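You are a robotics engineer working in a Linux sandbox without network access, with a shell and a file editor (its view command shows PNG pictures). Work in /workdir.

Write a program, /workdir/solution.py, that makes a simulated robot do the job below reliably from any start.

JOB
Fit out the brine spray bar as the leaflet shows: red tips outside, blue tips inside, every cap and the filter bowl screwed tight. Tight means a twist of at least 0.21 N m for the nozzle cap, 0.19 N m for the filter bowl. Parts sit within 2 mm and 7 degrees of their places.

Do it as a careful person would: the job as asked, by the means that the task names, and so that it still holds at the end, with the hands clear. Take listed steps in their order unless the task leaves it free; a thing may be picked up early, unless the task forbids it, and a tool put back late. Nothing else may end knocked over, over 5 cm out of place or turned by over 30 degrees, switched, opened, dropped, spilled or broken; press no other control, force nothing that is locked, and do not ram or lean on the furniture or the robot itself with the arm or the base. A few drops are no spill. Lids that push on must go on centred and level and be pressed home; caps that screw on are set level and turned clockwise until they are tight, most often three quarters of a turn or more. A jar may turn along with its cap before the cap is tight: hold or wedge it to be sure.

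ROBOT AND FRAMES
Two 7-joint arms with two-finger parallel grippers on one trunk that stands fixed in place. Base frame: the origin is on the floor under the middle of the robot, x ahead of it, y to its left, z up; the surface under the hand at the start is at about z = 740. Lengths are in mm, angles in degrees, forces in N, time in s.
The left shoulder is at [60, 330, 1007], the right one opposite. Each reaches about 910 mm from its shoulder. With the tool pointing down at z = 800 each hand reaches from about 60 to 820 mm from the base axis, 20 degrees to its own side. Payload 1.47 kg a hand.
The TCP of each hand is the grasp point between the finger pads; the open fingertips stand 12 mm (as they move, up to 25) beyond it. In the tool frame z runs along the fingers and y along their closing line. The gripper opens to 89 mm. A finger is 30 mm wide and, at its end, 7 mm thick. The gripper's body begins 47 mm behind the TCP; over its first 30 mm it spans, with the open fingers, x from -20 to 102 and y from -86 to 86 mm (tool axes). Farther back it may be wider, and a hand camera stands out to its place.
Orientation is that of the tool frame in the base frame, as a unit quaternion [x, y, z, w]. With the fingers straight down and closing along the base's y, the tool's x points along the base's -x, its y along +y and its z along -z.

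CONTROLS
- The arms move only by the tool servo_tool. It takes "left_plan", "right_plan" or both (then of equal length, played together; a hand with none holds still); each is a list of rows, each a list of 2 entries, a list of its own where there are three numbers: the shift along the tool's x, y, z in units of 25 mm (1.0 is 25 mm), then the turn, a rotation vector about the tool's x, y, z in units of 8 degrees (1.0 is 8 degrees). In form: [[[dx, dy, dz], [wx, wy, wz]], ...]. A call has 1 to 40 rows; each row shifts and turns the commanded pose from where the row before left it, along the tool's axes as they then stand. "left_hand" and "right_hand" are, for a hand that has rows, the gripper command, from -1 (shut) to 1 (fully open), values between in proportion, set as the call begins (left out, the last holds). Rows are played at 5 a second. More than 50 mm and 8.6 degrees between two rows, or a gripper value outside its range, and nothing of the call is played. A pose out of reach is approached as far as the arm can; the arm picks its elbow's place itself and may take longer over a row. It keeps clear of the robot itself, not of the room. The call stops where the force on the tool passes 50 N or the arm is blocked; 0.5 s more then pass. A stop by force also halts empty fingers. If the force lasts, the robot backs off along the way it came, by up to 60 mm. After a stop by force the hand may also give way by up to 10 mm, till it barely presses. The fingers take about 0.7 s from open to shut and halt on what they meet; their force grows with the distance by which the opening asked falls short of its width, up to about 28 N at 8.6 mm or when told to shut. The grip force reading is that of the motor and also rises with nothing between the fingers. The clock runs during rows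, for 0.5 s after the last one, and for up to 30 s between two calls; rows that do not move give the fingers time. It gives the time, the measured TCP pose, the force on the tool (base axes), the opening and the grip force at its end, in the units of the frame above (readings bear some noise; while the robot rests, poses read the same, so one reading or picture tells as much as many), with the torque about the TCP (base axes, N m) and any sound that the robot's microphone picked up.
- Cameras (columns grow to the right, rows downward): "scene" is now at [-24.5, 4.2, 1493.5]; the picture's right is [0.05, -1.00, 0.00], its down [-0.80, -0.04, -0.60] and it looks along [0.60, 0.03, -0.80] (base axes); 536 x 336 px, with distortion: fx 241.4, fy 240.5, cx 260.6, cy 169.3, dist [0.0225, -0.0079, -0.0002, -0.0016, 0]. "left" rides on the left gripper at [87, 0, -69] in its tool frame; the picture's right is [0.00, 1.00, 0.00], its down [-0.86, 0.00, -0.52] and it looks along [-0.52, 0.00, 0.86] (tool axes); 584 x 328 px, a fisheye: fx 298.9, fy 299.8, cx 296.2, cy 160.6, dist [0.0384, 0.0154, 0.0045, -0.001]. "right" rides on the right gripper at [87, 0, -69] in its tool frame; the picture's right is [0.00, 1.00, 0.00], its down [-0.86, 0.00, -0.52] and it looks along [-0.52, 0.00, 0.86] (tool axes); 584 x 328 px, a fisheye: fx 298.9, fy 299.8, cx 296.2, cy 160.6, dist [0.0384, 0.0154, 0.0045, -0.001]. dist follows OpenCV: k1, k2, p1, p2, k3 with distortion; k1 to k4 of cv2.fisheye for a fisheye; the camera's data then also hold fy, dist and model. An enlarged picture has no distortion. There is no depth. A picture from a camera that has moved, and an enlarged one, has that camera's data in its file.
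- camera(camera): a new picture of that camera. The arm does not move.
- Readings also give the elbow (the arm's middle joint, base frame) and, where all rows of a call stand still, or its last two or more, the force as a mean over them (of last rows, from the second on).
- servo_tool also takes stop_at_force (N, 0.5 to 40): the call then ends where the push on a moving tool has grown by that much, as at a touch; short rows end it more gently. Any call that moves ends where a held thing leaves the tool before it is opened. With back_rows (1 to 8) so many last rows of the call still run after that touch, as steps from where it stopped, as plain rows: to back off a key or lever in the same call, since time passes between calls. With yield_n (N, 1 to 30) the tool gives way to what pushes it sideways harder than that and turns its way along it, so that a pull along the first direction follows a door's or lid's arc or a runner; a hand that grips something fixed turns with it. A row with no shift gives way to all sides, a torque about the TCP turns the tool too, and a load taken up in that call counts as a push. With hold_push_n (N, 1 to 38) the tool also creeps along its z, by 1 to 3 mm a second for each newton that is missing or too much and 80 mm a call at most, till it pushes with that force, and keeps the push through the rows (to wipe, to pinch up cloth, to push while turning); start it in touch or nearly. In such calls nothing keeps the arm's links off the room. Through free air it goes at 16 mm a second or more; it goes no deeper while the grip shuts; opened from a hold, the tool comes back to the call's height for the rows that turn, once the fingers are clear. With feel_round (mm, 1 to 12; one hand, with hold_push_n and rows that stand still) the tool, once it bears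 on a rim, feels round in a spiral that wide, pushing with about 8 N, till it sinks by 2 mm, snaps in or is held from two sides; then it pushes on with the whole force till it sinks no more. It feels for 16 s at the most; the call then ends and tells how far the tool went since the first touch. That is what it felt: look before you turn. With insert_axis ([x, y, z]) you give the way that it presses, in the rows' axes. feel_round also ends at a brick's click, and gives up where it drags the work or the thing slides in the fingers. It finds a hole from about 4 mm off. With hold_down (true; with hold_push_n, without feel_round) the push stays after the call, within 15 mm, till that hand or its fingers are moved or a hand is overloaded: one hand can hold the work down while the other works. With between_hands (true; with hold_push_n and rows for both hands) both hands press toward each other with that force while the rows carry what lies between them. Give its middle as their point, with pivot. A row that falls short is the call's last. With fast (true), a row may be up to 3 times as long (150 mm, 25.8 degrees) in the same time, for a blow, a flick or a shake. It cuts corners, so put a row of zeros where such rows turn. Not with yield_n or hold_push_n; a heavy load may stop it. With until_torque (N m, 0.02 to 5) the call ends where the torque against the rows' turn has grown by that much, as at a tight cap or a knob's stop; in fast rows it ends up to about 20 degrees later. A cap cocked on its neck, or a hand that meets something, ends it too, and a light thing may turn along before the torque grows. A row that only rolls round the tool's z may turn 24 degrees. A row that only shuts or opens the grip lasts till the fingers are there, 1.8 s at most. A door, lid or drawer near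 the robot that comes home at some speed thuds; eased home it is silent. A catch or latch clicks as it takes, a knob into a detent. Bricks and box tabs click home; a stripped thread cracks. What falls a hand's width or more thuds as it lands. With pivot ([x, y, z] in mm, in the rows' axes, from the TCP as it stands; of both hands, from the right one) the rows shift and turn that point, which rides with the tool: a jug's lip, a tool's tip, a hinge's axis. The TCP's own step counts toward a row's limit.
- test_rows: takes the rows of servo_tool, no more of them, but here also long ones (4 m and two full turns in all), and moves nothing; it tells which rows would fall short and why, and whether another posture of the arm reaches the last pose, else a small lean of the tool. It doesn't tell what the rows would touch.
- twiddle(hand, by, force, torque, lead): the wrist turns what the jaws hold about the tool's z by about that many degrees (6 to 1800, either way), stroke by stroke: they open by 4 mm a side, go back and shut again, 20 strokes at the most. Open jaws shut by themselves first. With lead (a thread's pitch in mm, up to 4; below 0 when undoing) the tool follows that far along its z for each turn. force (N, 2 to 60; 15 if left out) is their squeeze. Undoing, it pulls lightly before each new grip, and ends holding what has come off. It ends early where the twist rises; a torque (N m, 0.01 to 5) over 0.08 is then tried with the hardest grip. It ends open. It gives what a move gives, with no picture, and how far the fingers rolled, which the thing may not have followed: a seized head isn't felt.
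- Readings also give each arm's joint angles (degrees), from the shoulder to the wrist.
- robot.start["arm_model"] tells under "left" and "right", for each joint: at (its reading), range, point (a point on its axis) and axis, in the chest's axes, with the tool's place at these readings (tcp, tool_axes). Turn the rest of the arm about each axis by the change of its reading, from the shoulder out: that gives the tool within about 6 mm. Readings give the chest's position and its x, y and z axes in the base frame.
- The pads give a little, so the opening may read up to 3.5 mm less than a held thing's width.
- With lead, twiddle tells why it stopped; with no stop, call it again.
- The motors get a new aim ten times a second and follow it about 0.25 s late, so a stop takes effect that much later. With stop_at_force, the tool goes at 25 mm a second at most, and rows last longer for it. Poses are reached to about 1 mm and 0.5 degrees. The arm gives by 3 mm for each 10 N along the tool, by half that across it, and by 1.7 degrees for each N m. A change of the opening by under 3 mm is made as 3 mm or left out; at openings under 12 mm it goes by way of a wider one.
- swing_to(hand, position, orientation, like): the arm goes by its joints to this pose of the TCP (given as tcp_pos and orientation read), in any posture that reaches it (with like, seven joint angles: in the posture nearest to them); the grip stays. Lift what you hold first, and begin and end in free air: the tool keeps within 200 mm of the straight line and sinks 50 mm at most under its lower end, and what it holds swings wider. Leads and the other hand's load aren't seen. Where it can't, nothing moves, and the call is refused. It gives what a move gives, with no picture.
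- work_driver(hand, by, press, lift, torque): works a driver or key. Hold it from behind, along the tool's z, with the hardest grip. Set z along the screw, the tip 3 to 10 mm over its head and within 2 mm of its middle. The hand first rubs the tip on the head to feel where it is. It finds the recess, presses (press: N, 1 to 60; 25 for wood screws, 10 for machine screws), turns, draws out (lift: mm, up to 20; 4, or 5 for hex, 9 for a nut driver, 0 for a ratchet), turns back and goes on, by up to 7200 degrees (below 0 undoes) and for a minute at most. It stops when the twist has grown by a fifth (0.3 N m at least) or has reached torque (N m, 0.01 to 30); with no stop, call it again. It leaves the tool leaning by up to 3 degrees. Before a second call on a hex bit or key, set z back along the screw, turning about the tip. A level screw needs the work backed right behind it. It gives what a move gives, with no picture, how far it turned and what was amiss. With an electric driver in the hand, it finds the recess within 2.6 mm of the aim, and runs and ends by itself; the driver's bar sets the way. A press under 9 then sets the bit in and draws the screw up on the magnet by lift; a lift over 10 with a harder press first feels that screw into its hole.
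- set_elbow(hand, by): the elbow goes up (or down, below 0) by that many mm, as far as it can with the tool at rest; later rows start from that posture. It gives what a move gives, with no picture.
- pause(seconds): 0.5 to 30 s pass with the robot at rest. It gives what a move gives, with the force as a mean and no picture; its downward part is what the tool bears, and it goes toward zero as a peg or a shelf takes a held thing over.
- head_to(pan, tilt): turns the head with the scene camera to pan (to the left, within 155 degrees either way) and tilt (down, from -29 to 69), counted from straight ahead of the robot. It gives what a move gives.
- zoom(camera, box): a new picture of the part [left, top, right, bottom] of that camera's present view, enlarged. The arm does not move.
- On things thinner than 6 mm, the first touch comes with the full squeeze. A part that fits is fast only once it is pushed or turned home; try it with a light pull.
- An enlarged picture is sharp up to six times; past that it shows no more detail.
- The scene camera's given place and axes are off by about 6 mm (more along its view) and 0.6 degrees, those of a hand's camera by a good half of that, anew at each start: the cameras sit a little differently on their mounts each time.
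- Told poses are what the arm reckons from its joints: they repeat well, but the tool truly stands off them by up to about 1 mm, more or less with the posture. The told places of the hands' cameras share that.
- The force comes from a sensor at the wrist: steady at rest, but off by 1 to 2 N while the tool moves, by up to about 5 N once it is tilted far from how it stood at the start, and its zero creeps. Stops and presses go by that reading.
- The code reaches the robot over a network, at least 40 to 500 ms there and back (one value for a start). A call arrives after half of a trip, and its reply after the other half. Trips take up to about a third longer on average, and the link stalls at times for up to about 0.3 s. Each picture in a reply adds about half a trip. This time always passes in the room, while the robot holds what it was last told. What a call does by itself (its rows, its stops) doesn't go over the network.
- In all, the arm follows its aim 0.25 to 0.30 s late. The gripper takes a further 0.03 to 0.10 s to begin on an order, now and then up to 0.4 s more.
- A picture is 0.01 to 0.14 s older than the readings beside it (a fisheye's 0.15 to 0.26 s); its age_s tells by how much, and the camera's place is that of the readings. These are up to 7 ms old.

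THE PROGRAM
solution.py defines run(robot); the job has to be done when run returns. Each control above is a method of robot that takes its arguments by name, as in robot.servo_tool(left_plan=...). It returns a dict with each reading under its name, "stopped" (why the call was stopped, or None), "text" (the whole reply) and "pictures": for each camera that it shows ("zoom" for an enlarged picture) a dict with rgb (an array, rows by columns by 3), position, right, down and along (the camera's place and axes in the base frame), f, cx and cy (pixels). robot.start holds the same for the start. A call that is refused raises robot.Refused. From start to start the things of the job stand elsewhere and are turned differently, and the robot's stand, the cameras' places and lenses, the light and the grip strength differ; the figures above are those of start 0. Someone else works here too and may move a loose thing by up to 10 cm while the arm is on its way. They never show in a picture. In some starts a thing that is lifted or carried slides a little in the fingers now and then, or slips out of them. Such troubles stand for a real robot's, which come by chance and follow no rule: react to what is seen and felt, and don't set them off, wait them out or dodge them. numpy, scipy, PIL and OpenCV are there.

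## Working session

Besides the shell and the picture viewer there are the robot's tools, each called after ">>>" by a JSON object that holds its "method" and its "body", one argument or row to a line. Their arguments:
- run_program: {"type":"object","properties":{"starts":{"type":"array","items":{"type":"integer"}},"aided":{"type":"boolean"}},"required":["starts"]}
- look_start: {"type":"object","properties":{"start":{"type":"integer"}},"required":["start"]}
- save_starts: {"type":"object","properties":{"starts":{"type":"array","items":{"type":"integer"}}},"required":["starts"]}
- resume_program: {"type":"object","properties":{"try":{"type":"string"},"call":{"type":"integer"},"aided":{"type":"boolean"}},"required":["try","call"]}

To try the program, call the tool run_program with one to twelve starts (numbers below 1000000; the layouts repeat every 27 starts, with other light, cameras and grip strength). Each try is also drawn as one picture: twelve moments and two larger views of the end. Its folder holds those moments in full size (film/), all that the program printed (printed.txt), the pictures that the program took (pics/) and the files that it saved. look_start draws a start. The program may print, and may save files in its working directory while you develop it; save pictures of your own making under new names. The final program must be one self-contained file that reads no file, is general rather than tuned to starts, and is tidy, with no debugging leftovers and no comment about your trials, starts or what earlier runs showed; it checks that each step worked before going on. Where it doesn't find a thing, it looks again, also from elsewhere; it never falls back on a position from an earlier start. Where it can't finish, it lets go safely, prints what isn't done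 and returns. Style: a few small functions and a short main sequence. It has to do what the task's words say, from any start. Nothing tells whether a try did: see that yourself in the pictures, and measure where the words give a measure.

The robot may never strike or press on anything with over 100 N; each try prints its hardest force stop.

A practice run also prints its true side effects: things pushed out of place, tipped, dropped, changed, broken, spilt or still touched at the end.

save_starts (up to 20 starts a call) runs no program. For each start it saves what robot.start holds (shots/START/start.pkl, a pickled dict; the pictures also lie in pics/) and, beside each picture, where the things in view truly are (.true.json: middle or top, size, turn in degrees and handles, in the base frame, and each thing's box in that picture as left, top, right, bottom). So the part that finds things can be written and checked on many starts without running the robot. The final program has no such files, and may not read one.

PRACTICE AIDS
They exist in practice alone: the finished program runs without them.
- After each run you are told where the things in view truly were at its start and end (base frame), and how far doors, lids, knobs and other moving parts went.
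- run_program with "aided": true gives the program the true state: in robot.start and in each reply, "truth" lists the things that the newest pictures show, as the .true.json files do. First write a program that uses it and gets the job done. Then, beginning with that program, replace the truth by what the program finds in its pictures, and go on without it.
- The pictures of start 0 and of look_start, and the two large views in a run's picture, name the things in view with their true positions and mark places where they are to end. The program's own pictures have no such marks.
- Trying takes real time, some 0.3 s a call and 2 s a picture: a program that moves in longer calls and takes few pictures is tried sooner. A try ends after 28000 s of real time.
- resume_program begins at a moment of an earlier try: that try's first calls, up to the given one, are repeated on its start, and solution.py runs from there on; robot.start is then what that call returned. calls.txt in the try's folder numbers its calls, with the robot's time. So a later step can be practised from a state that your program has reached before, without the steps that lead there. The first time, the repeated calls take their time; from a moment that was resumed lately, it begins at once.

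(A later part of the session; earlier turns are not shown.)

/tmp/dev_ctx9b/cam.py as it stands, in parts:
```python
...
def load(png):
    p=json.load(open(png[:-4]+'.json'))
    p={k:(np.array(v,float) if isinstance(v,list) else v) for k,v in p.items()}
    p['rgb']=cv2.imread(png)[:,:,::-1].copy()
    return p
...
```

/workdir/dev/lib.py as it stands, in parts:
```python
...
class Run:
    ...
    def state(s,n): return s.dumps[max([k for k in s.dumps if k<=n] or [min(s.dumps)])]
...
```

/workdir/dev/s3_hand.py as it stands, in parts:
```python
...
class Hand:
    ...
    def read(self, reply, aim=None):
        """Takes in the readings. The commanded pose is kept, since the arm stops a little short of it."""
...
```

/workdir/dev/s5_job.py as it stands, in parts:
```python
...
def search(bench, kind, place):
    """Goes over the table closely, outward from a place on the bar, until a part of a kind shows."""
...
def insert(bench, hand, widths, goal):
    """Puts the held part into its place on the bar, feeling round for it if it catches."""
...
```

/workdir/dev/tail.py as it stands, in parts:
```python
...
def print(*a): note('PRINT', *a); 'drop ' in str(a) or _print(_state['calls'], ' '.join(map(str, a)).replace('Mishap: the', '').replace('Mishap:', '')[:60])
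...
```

>>> {"method": "run_program", "body": {
  "starts": [122,123,126,108,109,110,111,112,113,114]
}}

```text
start 122: the program ran to its end; ended at 1612 s after 752 calls; force stops 0; side effects: none; picture: runs/047_start122/film.png
truly, at the start (base frame, mm): tip strainer middle [635.0, 241.0, 754.0], turned -133.0 degrees; red spray tip middle [683.0, -368.0, 749.0], turned -97.0 degrees; tip strainer middle [723.0, -14.0, 754.0], turned -176.0 degrees; blue spray tip middle [452.0, -79.0, 749.0], turned 142.0 degrees; tip strainer middle [514.0, 194.0, 754.0], turned 155.0 degrees; blue spray tip middle [612.0, -49.0, 749.0], turned -119.0 degrees; tip strainer middle [445.0, -212.0, 754.0], turned -115.0 degrees; red spray tip middle [593.0, -85.0, 749.0], turned -16.0 degrees; filter screen middle [578.0, 255.0, 770.0], turned -3.0 degrees; nozzle cap middle [509.0, 292.0, 748.0], turned 135.0 degrees; nozzle cap middle [688.0, 194.0, 748.0], turned 173.0 degrees; nozzle cap middle [568.0, -254.0, 748.0], turned -66.0 degrees; nozzle cap middle [765.0, -429.0, 748.0], turned 35.0 degrees; filter bowl middle [513.0, -157.0, 765.0], turned 165.0 degrees; strainer block middle [540.0, 70.0, 749.0], turned -90.0 degrees
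truly, at the end (base frame, mm): tip strainer middle [650.0, -25.0, 802.0], turned -170.0 degrees; red spray tip middle [650.0, -265.0, 825.0], turned -94.0 degrees; tip strainer middle [650.0, -185.0, 802.0], turned -158.0 degrees; blue spray tip middle [650.0, -185.0, 825.0], turned 125.0 degrees; tip strainer middle [650.0, -105.0, 802.0], turned 18.0 degrees; blue spray tip middle [650.0, -106.0, 824.0], turned -169.0 degrees; tip strainer middle [650.0, -265.0, 802.0], turned -112.0 degrees; red spray tip middle [650.0, -25.0, 825.0], turned -20.0 degrees; filter screen middle [650.0, 70.0, 822.0], turned 8.0 degrees; nozzle cap middle [650.0, -25.0, 814.0], turned 17.0 degrees; nozzle cap middle [650.0, -105.0, 814.0], turned -24.0 degrees; nozzle cap middle [650.0, -185.0, 814.0], turned 104.0 degrees; nozzle cap middle [650.0, -265.0, 814.0], turned -96.0 degrees; filter bowl middle [650.0, 70.0, 826.0], turned -13.0 degrees

start 123: the program ran to its end; ended at 1632 s after 846 calls; force stops 0; side effects: none; picture: runs/047_start123/film.png
truly, at the start (base frame, mm): tip strainer middle [573.0, 309.0, 754.0], turned 135.0 degrees; red spray tip middle [545.0, -2.0, 749.0], turned -113.0 degrees; tip strainer middle [510.0, -126.0, 754.0], turned 51.0 degrees; blue spray tip middle [422.0, 108.0, 749.0], turned -82.0 degrees; tip strainer middle [645.0, -53.0, 754.0], turned -139.0 degrees; blue spray tip middle [676.0, -102.0, 749.0], turned -86.0 degrees; tip strainer middle [365.0, 148.0, 754.0], turned 178.0 degrees; red spray tip middle [491.0, -70.0, 749.0], turned -85.0 degrees; filter screen middle [377.0, 307.0, 770.0], turned -45.0 degrees; nozzle cap middle [567.0, 202.0, 748.0], turned 17.0 degrees; nozzle cap middle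 [672.0, -5.0, 748.0], turned -164.0 degrees; nozzle cap middle [376.0, -256.0, 748.0], turned 98.0 degrees; nozzle cap middle [380.0, -79.0, 748.0], turned -2.0 degrees; filter bowl middle [674.0, 159.0, 765.0], turned -17.0 degrees; strainer block middle [490.0, 120.0, 749.0], turned -90.0 degrees
truly, at the end (base frame, mm): tip strainer middle [600.0, 25.0, 802.0], turned 126.0 degrees; red spray tip middle [600.0, -215.0, 825.0], turned -121.0 degrees; tip strainer middle [600.0, -215.0, 802.0], turned 59.0 degrees; blue spray tip middle [600.0, -55.0, 825.0], turned -74.0 degrees; tip strainer middle [600.0, -136.0, 802.0], turned -147.0 degrees; blue spray tip middle [600.0, -136.0, 825.0], turned -78.0 degrees; tip strainer middle [600.0, -55.0, 802.0], turned 179.0 degrees; red spray tip middle [600.0, 25.0, 825.0], turned -95.0 degrees; filter screen middle [601.0, 120.0, 822.0], turned -43.0 degrees; nozzle cap middle [600.0, 25.0, 814.0], turned -170.0 degrees; nozzle cap middle [600.0, -55.0, 814.0], turned 8.0 degrees; nozzle cap middle [600.0, -215.0, 814.0], turned -12.0 degrees; nozzle cap middle [600.0, -135.0, 814.0], turned -170.0 degrees; filter bowl middle [600.0, 120.0, 826.0], turned -119.0 degrees
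664  filter bowl slipped out of the fingers.

start 126: the program ran to its end; ended at 1378 s after 747 calls; force stops 0; side effects: none; picture: runs/047_start126/film.png
truly, at the start (base frame, mm): tip strainer middle [478.0, 207.0, 754.0], turned 179.0 degrees; red spray tip middle [485.0, -308.0, 749.0], turned -83.0 degrees; tip strainer middle [560.0, 117.0, 754.0], turned 70.0 degrees; blue spray tip middle [457.0, -157.0, 749.0], turned 94.0 degrees; tip strainer middle [598.0, 217.0, 754.0], turned -133.0 degrees; blue spray tip middle [531.0, -89.0, 749.0], turned 50.0 degrees; tip strainer middle [491.0, -58.0, 754.0], turned 108.0 degrees; red spray tip middle [404.0, -215.0, 749.0], turned 7.0 degrees; filter screen middle [569.0, -180.0, 770.0], turned 126.0 degrees; nozzle cap middle [675.0, 270.0, 748.0], turned -59.0 degrees; nozzle cap middle [664.0, 79.0, 748.0], turned -21.0 degrees; nozzle cap middle [477.0, -107.0, 748.0], turned 50.0 degrees; nozzle cap middle [526.0, -369.0, 748.0], turned 64.0 degrees; filter bowl middle [375.0, 5.0, 765.0], turned 82.0 degrees; strainer block middle [490.0, 70.0, 749.0], turned -90.0 degrees
truly, at the end (base frame, mm): tip strainer middle [600.0, -105.0, 802.0], turned 166.0 degrees; red spray tip middle [600.0, -266.0, 825.0], turned -88.0 degrees; tip strainer middle [600.0, -185.0, 802.0], turned 75.0 degrees; blue spray tip middle [600.0, -185.0, 825.0], turned 91.0 degrees; tip strainer middle [601.0, -25.0, 802.0], turned -128.0 degrees; blue spray tip middle [600.0, -106.0, 825.0], turned 57.0 degrees; tip strainer middle [600.0, -265.0, 802.0], turned 116.0 degrees; red spray tip middle [600.0, -25.0, 825.0], turned 4.0 degrees; filter screen middle [599.0, 70.0, 822.0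], turned 116.0 degrees; nozzle cap middle [600.0, -25.0, 814.0], turned 94.0 degrees; nozzle cap middle [600.0, -105.0, 814.0], turned 131.0 degrees; nozzle cap middle [600.0, -185.0, 814.0], turned -139.0 degrees; nozzle cap middle [600.0, -265.0, 814.0], turned 145.0 degrees; filter bowl middle [600.0, 70.0, 826.0], turned -107.0 degrees

start 108: the program ran to its end; ended at 1767 s after 846 calls; force stops 0; side effects: none; picture: runs/047_start108/film.png
truly, at the start (base frame, mm): tip strainer middle [635.0, 181.0, 754.0], turned 34.0 degrees; red spray tip middle [379.0, 20.0, 749.0], turned 159.0 degrees; tip strainer middle [662.0, 4.0, 754.0], turned -173.0 degrees; blue spray tip middle [468.0, -294.0, 749.0], turned -24.0 degrees; tip strainer middle [580.0, -23.0, 754.0], turned -102.0 degrees; blue spray tip middle [420.0, 6.0, 749.0], turned -18.0 degrees; tip strainer middle [515.0, -2.0, 754.0], turned -176.0 degrees; red spray tip middle [373.0, -152.0, 749.0], turned 180.0 degrees; filter screen middle [680.0, -55.0, 770.0], turned 82.0 degrees; nozzle cap middle [412.0, 195.0, 748.0], turned -174.0 degrees; nozzle cap middle [582.0, 281.0, 748.0], turned -59.0 degrees; nozzle cap middle [646.0, -205.0, 748.0], turned 155.0 degrees; nozzle cap middle [396.0, -202.0, 748.0], turned 135.0 degrees; filter bowl middle [486.0, 343.0, 765.0], turned -37.0 degrees; strainer block middle [490.0, 120.0, 749.0], turned -90.0 degrees
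truly, at the end (base frame, mm): tip strainer middle [600.0, -215.0, 802.0], turned 48.0 degrees; red spray tip middle [600.0, 25.0, 825.0], turned 168.0 degrees; blue spray tip middle [600.0, -135.0, 825.0], turned -26.0 degrees; tip strainer middle [600.0, -135.0, 802.0], turned -139.0 degrees; blue spray tip middle [600.0, -55.0, 825.0], turned -20.0 degrees; tip strainer middle [599.0, -55.0, 802.0], turned -168.0 degrees; red spray tip middle [600.0, -215.0, 825.0], turned -172.0 degrees; filter screen middle [601.0, 120.0, 822.0], turned 121.0 degrees; nozzle cap middle [600.0, -55.0, 814.0], turned 17.0 degrees; nozzle cap middle [600.0, 25.0, 814.0], turned 107.0 degrees; nozzle cap middle [600.0, -215.0, 814.0], turned -11.0 degrees; nozzle cap middle [600.0, -135.0, 814.0], turned -41.0 degrees; filter bowl middle [600.0, 120.0, 826.0], turned 124.0 degrees
393  blue tip is not between the fingers.

start 109: the program ran to its end; ended at 1503 s after 799 calls; force stops 0; side effects: none; picture: runs/047_start109/film.png
truly, at the start (base frame, mm): tip strainer middle [540.0, 299.0, 754.0], turned 165.0 degrees; red spray tip middle [569.0, -284.0, 749.0], turned 118.0 degrees; tip strainer middle [421.0, 57.0, 754.0], turned 48.0 degrees; blue spray tip middle [646.0, -429.0, 749.0], turned 135.0 degrees; tip strainer middle [642.0, -107.0, 754.0], turned -122.0 degrees; blue spray tip middle [538.0, -17.0, 749.0], turned 111.0 degrees; tip strainer middle [747.0, 346.0, 754.0], turned -146.0 degrees; red spray tip middle [539.0, 58.0, 749.0], turned 109.0 degrees; filter screen middle [634.0, 15.0, 770.0], turned 131.0 degrees; nozzle cap middle [567.0, 212.0, 748.0], turned 7.0 degrees; nozzle cap middle [426.0, 221.0, 748.0],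 turned 66.0 degrees; nozzle cap middle [399.0, -59.0, 748.0], turned 27.0 degrees; nozzle cap middle [499.0, -97.0, 748.0], turned -101.0 degrees; filter bowl middle [623.0, 307.0, 765.0], turned -47.0 degrees; strainer block middle [490.0, 170.0, 749.0], turned -90.0 degrees
truly, at the end (base frame, mm): tip strainer middle [600.0, -5.0, 802.0], turned 160.0 degrees; red spray tip middle [600.0, -165.0, 825.0], turned 125.0 degrees; tip strainer middle [600.0, -165.0, 802.0], turned 41.0 degrees; blue spray tip middle [600.0, -85.0, 825.0], turned 126.0 degrees; blue spray tip middle [600.0, -5.0, 825.0], turned 104.0 degrees; tip strainer middle [600.0, 74.0, 802.0], turned -141.0 degrees; red spray tip middle [600.0, 75.0, 825.0], turned 101.0 degrees; filter screen middle [600.0, 170.0, 822.0], turned 135.0 degrees; nozzle cap middle [600.0, -5.0, 814.0], turned 118.0 degrees; nozzle cap middle [600.0, 75.0, 814.0], turned -116.0 degrees; nozzle cap middle [600.0, -85.0, 814.0], turned -94.0 degrees; nozzle cap middle [600.0, -165.0, 814.0], turned 122.0 degrees; filter bowl middle [600.0, 170.0, 826.0], turned 104.0 degrees

start 110: the program ran to its end; ended at 1630 s after 753 calls; force stops 0; side effects: none; picture: runs/047_start110/film.png
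truly, at the start (base frame, mm): tip strainer middle [460.0, 189.0, 754.0], turned -37.0 degrees; red spray tip middle [598.0, -392.0, 749.0], turned 167.0 degrees; tip strainer middle [542.0, -122.0, 754.0], turned -123.0 degrees; blue spray tip middle [613.0, 161.0, 749.0], turned -151.0 degrees; tip strainer middle [440.0, -142.0, 754.0], turned -127.0 degrees; blue spray tip middle [638.0, -315.0, 749.0], turned 116.0 degrees; tip strainer middle [700.0, -151.0, 754.0], turned 112.0 degrees; red spray tip middle [485.0, -256.0, 749.0], turned -125.0 degrees; filter screen middle [606.0, -44.0, 770.0], turned 101.0 degrees; nozzle cap middle [761.0, 232.0, 748.0], turned -7.0 degrees; nozzle cap middle [505.0, 293.0, 748.0], turned 131.0 degrees; nozzle cap middle [650.0, -378.0, 748.0], turned -74.0 degrees; nozzle cap middle [594.0, -156.0, 748.0], turned 111.0 degrees; filter bowl middle [596.0, 354.0, 765.0], turned 49.0 degrees; strainer block middle [540.0, 120.0, 749.0], turned -90.0 degrees
truly, at the end (base frame, mm): tip strainer middle [650.0, 25.0, 802.0], turned -38.0 degrees; red spray tip middle [651.0, -215.0, 825.0], turned 157.0 degrees; tip strainer middle [650.0, -135.0, 802.0], turned -136.0 degrees; blue spray tip middle [650.0, -135.0, 825.0], turned -177.0 degrees; tip strainer middle [650.0, -215.0, 802.0], turned -134.0 degrees; blue spray tip middle [650.0, -55.0, 825.0], turned 101.0 degrees; tip strainer middle [650.0, -55.0, 802.0], turned 118.0 degrees; red spray tip middle [650.0, 25.0, 825.0], turned -131.0 degrees; filter screen middle [650.0, 120.0, 822.0], turned 91.0 degrees; nozzle cap middle [650.0, -55.0, 814.0], turned -166.0 degrees; nozzle cap middle [650.0, 25.0, 814.0], turned 21.0 degrees; nozzle cap middle [650.0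, -215.0, 814.0], turned 104.0 degrees; nozzle cap middle [650.0, -135.0, 814.0], turned -59.0 degrees; filter bowl middle [650.0, 120.0, 826.0], turned -78.0 degrees

start 111: the program ran to its end; ended at 1651 s after 756 calls; force stops 0; side effects: none; picture: runs/047_start111/film.png
truly, at the start (base frame, mm): tip strainer middle [585.0, 266.0, 754.0], turned 27.0 degrees; red spray tip middle [681.0, -266.0, 749.0], turned 89.0 degrees; tip strainer middle [673.0, 88.0, 754.0], turned -43.0 degrees; blue spray tip middle [683.0, -363.0, 749.0], turned -176.0 degrees; tip strainer middle [366.0, 73.0, 754.0], turned -142.0 degrees; blue spray tip middle [662.0, 49.0, 749.0], turned 174.0 degrees; tip strainer middle [531.0, -112.0, 754.0], turned -100.0 degrees; red spray tip middle [490.0, -392.0, 749.0], turned -159.0 degrees; filter screen middle [562.0, 92.0, 770.0], turned 93.0 degrees; nozzle cap middle [553.0, 145.0, 748.0], turned -69.0 degrees; nozzle cap middle [599.0, 220.0, 748.0], turned 11.0 degrees; nozzle cap middle [424.0, -269.0, 748.0], turned 77.0 degrees; nozzle cap middle [515.0, -277.0, 748.0], turned 13.0 degrees; filter bowl middle [464.0, -171.0, 765.0], turned 102.0 degrees; strainer block middle [490.0, 70.0, 749.0], turned -90.0 degrees
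truly, at the end (base frame, mm): tip strainer middle [600.0, -25.0, 802.0], turned 38.0 degrees; red spray tip middle [600.0, -25.0, 825.0], turned 89.0 degrees; tip strainer middle [601.0, -185.0, 802.0], turned -63.0 degrees; blue spray tip middle [600.0, -185.0, 825.0], turned -177.0 degrees; tip strainer middle [600.0, -106.0, 802.0], turned -158.0 degrees; blue spray tip middle [600.0, -105.0, 825.0], turned 156.0 degrees; tip strainer middle [600.0, -266.0, 802.0], turned -88.0 degrees; red spray tip middle [600.0, -266.0, 825.0], turned -164.0 degrees; filter screen middle [600.0, 70.0, 822.0], turned 104.0 degrees; nozzle cap middle [600.0, -105.0, 814.0], turned 169.0 degrees; nozzle cap middle [600.0, -25.0, 814.0], turned 115.0 degrees; nozzle cap middle [600.0, -185.0, 814.0], turned -148.0 degrees; nozzle cap middle [600.0, -265.0, 814.0], turned 134.0 degrees; filter bowl middle [600.0, 70.0, 826.0], turned -24.0 degrees

start 112: the program ran to its end; ended at 1693 s after 868 calls; force stops 0; side effects: none; picture: runs/047_start112/film.png
truly, at the start (base frame, mm): tip strainer middle [395.0, 24.0, 754.0], turned -49.0 degrees; red spray tip middle [276.0, -282.0, 749.0], turned -43.0 degrees; tip strainer middle [423.0, 139.0, 754.0], turned -39.0 degrees; blue spray tip middle [412.0, -85.0, 749.0], turned 150.0 degrees; tip strainer middle [352.0, 152.0, 754.0], turned 161.0 degrees; blue spray tip middle [419.0, -121.0, 749.0], turned -1.0 degrees; tip strainer middle [495.0, -301.0, 754.0], turned 142.0 degrees; red spray tip middle [242.0, -30.0, 749.0], turned 110.0 degrees; filter screen middle [420.0, 81.0, 770.0], turned 48.0 degrees; nozzle cap middle [308.0, -197.0, 748.0], turned -127.0 degrees; nozzle cap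 middle [548.0, 66.0, 748.0], turned -66.0 degrees; nozzle cap middle [232.0, -335.0, 748.0], turned 123.0 degrees; nozzle cap middle [325.0, -270.0, 748.0], turned 100.0 degrees; filter bowl middle [235.0, -105.0, 765.0], turned 108.0 degrees; leaflet middle [673.0, -255.0, 873.0], turned -100.0 degrees; strainer block middle [340.0, 20.0, 749.0], turned -90.0 degrees
truly, at the end (base frame, mm): tip strainer middle [450.0, -316.0, 802.0], turned 146.0 degrees; red spray tip middle [450.0, -315.0, 825.0], turned -41.0 degrees; tip strainer middle [450.0, -155.0, 802.0], turned -32.0 degrees; blue spray tip middle [450.0, -155.0, 825.0], turned 114.0 degrees; tip strainer middle [450.0, -75.0, 802.0], turned -178.0 degrees; blue spray tip middle [450.0, -235.0, 824.0], turned -64.0 degrees; tip strainer middle [450.0, -235.0, 802.0], turned 140.0 degrees; red spray tip middle [450.0, -75.0, 825.0], turned 114.0 degrees; filter screen middle [449.0, 20.0, 822.0], turned 48.0 degrees; nozzle cap middle [450.0, -155.0, 814.0], turned 31.0 degrees; nozzle cap middle [450.0, -75.0, 814.0], turned 69.0 degrees; nozzle cap middle [450.0, -315.0, 814.0], turned -60.0 degrees; nozzle cap middle [450.0, -235.0, 814.0], turned -86.0 degrees; filter bowl middle [450.0, 20.0, 826.0], turned -76.0 degrees
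187  strainer is not between the fingers.

start 113: the program ran to its end; ended at 1822 s after 821 calls; force stops 0; side effects: none; picture: runs/047_start113/film.png
truly, at the start (base frame, mm): tip strainer middle [547.0, 318.0, 754.0], turned 90.0 degrees; red spray tip middle [458.0, 124.0, 749.0], turned -176.0 degrees; tip strainer middle [584.0, 385.0, 754.0], turned -132.0 degrees; blue spray tip middle [583.0, -36.0, 749.0], turned -7.0 degrees; tip strainer middle [588.0, 245.0, 754.0], turned -128.0 degrees; blue spray tip middle [519.0, -165.0, 749.0], turned -119.0 degrees; tip strainer middle [578.0, -153.0, 754.0], turned 142.0 degrees; red spray tip middle [467.0, -117.0, 749.0], turned -81.0 degrees; filter screen middle [431.0, -13.0, 770.0], turned -74.0 degrees; nozzle cap middle [485.0, 206.0, 748.0], turned -95.0 degrees; nozzle cap middle [475.0, 71.0, 748.0], turned 77.0 degrees; nozzle cap middle [702.0, -141.0, 748.0], turned -103.0 degrees; nozzle cap middle [586.0, -321.0, 748.0], turned 30.0 degrees; filter bowl middle [693.0, 168.0, 765.0], turned 127.0 degrees; strainer block middle [540.0, 120.0, 749.0], turned -90.0 degrees
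truly, at the end (base frame, mm): tip strainer middle [650.0, -56.0, 802.0], turned -79.0 degrees; red spray tip middle [650.0, 25.0, 825.0], turned 167.0 degrees; tip strainer middle [650.0, 25.0, 802.0], turned -126.0 degrees; blue spray tip middle [650.0, -55.0, 825.0], turned -23.0 degrees; tip strainer middle [650.0, -215.0, 802.0], turned 22.0 degrees; blue spray tip middle [650.0, -135.0, 825.0], turned -121.0 degrees; tip strainer middle [650.0, -136.0, 802.0], turned 148.0 degrees; red spray tip middle [650.0, -215.0, 825.0], turned -77.0 degrees; filter screen middle [651.0, 119.0, 822.0], turned -73.0 degrees; nozzle cap middle [650.0, 25.0, 814.0], turned 67.0 degrees; nozzle cap middle [650.0, -55.0, 814.0], turned -136.0 degrees; nozzle cap middle [650.0, -135.0, 814.0], turned 80.0 degrees; nozzle cap middle [650.0, -215.0, 814.0], turned -140.0 degrees; filter bowl middle [650.0, 120.0, 826.0], turned -107.0 degrees
181  strainer is not between the fingers.

start 114: the program ran to its end; ended at 1586 s after 802 calls; force stops 0; side effects: none; picture: runs/047_start114/film.png
truly, at the start (base frame, mm): tip strainer middle [750.0, 178.0, 754.0], turned 27.0 degrees; red spray tip middle [708.0, -311.0, 749.0], turned 138.0 degrees; tip strainer middle [655.0, 5.0, 754.0], turned -58.0 degrees; blue spray tip middle [596.0, -30.0, 749.0], turned -42.0 degrees; tip strainer middle [640.0, 413.0, 754.0], turned 45.0 degrees; tip strainer middle [652.0, -139.0, 754.0], turned 153.0 degrees; red spray tip middle [579.0, -316.0, 749.0], turned -167.0 degrees; filter screen middle [624.0, -189.0, 770.0], turned -106.0 degrees; nozzle cap middle [671.0, 188.0, 748.0], turned 19.0 degrees; nozzle cap middle [498.0, -38.0, 748.0],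 turned 153.0 degrees; nozzle cap middle [586.0, -86.0, 748.0], turned -83.0 degrees; nozzle cap middle [539.0, -152.0, 748.0], turned 66.0 degrees; filter bowl middle [505.0, 180.0, 765.0], turned 12.0 degrees; strainer block middle [590.0, 120.0, 749.0], turned -90.0 degrees
truly, at the end (base frame, mm): tip strainer middle [700.0, -215.0, 802.0], turned 30.0 degrees; red spray tip middle [700.0, 25.0, 825.0], turned -103.0 degrees; tip strainer middle [700.0, -55.0, 802.0], turned -13.0 degrees; blue spray tip middle [700.0, -56.0, 825.0], turned -55.0 degrees; tip strainer middle [700.0, 25.0, 802.0], turned 39.0 degrees; blue spray tip middle [700.0, -135.0, 825.0], turned 112.0 degrees; tip strainer middle [700.0, -135.0, 802.0], turned 140.0 degrees; red spray tip middle [700.0, -215.0, 825.0], turned -167.0 degrees; filter screen middle [700.0, 120.0, 822.0], turned -56.0 degrees; nozzle cap middle [700.0, 25.0, 814.0], turned -158.0 degrees; nozzle cap middle [700.0, -55.0, 814.0], turned -23.0 degrees; nozzle cap middle [700.0, -135.0, 814.0], turned 160.0 degrees; nozzle cap middle [700.0, -215.0, 814.0], turned -61.0 degrees; filter bowl middle [700.0, 120.0, 826.0], turned -136.0 degrees
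```

```bash
cd /workdir && export OMP_NUM_THREADS=1 && cat > /tmp/audit.py <<'E'
import sys,re,os; sys.path.insert(0,'dev')
from lib import *
for dn in sorted(sum((glob.glob('runs/'+a) for a in sys.argv[1:]),[])):
    d,_=pickle.load(open(dn+'/state.pkl','rb')); log=open(dn+'/log.txt').read().split('\n'); ks=sorted(d); out=[]
    takes=[(int(l.split()[0]),np.array([float(x) for x in re.search(r'G\[\w+ \[([^\]]*)\]',l)[1].split()][:2])) for l in log if re.search(r'> (take|drag) +G',l)]
    for a,b in zip(ks,ks[1:]):
        for p in d[a]['loose']:
            if any(a<=n<=b and np.linalg.norm(t-p[2][:2])<32 for n,t in takes): continue
            same=[q for q in d[b]['loose'] if q[1]==p[1] and np.linalg.norm(q[2]-p[2])<(16 if 'bowl' in p[1] else 9)]
            if not same:
                new=[(q[2][:2].round().tolist(),round(float(q[3][2]),1)) for q in d[b]['loose'] if q[1]==p[1] and not any(o[1]==q[1] and np.linalg.norm(q[2]-o[2])<9 for o in d[a]['loose'])]
                out.append(f'   {a}-{b} {p[1]} {p[2][:2].round().tolist()} {p[3][2]:.1f} -> {new}')
    # last two strokes of each screwing
    ends=[]; cur=[]
    for l in log:
        if '> screw' in l: cur=[]
        elif re.search(r'move +->',l): cur.append(('T' if '-> True' in l else re.search(r'Tz(\S+)',l)[1]))
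        elif '<screw' in l: ends.append(f'{len(cur)}'+''.join(cur[-3:]))
    print(dn[5:],' '.join(ends)); print(*out,sep='\n',end='\n' if out else '')
E
python3 /tmp/audit.py '047_*' '044_*'
```

```text
044_start85 6TTT 6TTT 6TTT 6TTT 7TTT
044_start86 6TTT 6TTT 6TTT 6TTT 7TTT
044_start87 6TTT 6TTT 6TTT 6TTT 7TTT
044_start88 8TTT 6TTT 6TTT 6T0.22T 7TTT
044_start89 6TTT 6TTT 6TTT 6TTT 7TTT
044_start90 6TTT 6TTT 6TTT 6TTT 7TTT
044_start91 6TTT 6TTT 6TTT 6TTT 7TTT
044_start92 6TTT 6TTT 6TTT 6TTT 7TTT
   645-664 filter bowl [382.0, 342.0] -0.1 -> [([364.0, 396.0], -0.1)]
047_start108 6TTT 6TTT 6TTT 6TTT 7TTT
047_start109 6TTT 6TTT 6TTT 6TTT 7TTT
   149-154 filter bowl [618.0, 326.0] -0.1 -> [([623.0, 307.0], -0.1)]
047_start110 6TTT 6TTT 6TTT 6TTT 7TTT
047_start111 6TTT 6TTT 6TTT 6TTT 7TTT
047_start112 6TTT 6TTT 6TTT 6TTT 7TTT
   181-216 strainer [482.0, -305.0] 0.1 -> [([403.0, 58.0], 0.1), ([496.0, -300.0], 1.0)]
047_start113 6TTT 6TTT 6TTT 6TTT 7TTT
   306-311 strainer [514.0, 209.0] 0.1 -> []
047_start114 6TTT 6TTT 6TTT 6TTT 7TTT
047_start122 6TTT 6TTT 6TTT 6TTT 7TTT
047_start123 6TTT 6TTT 6TTT 6TTT 7TTT
047_start126 6TTT 6TTT 6TTT 6TTT 7TTT
```

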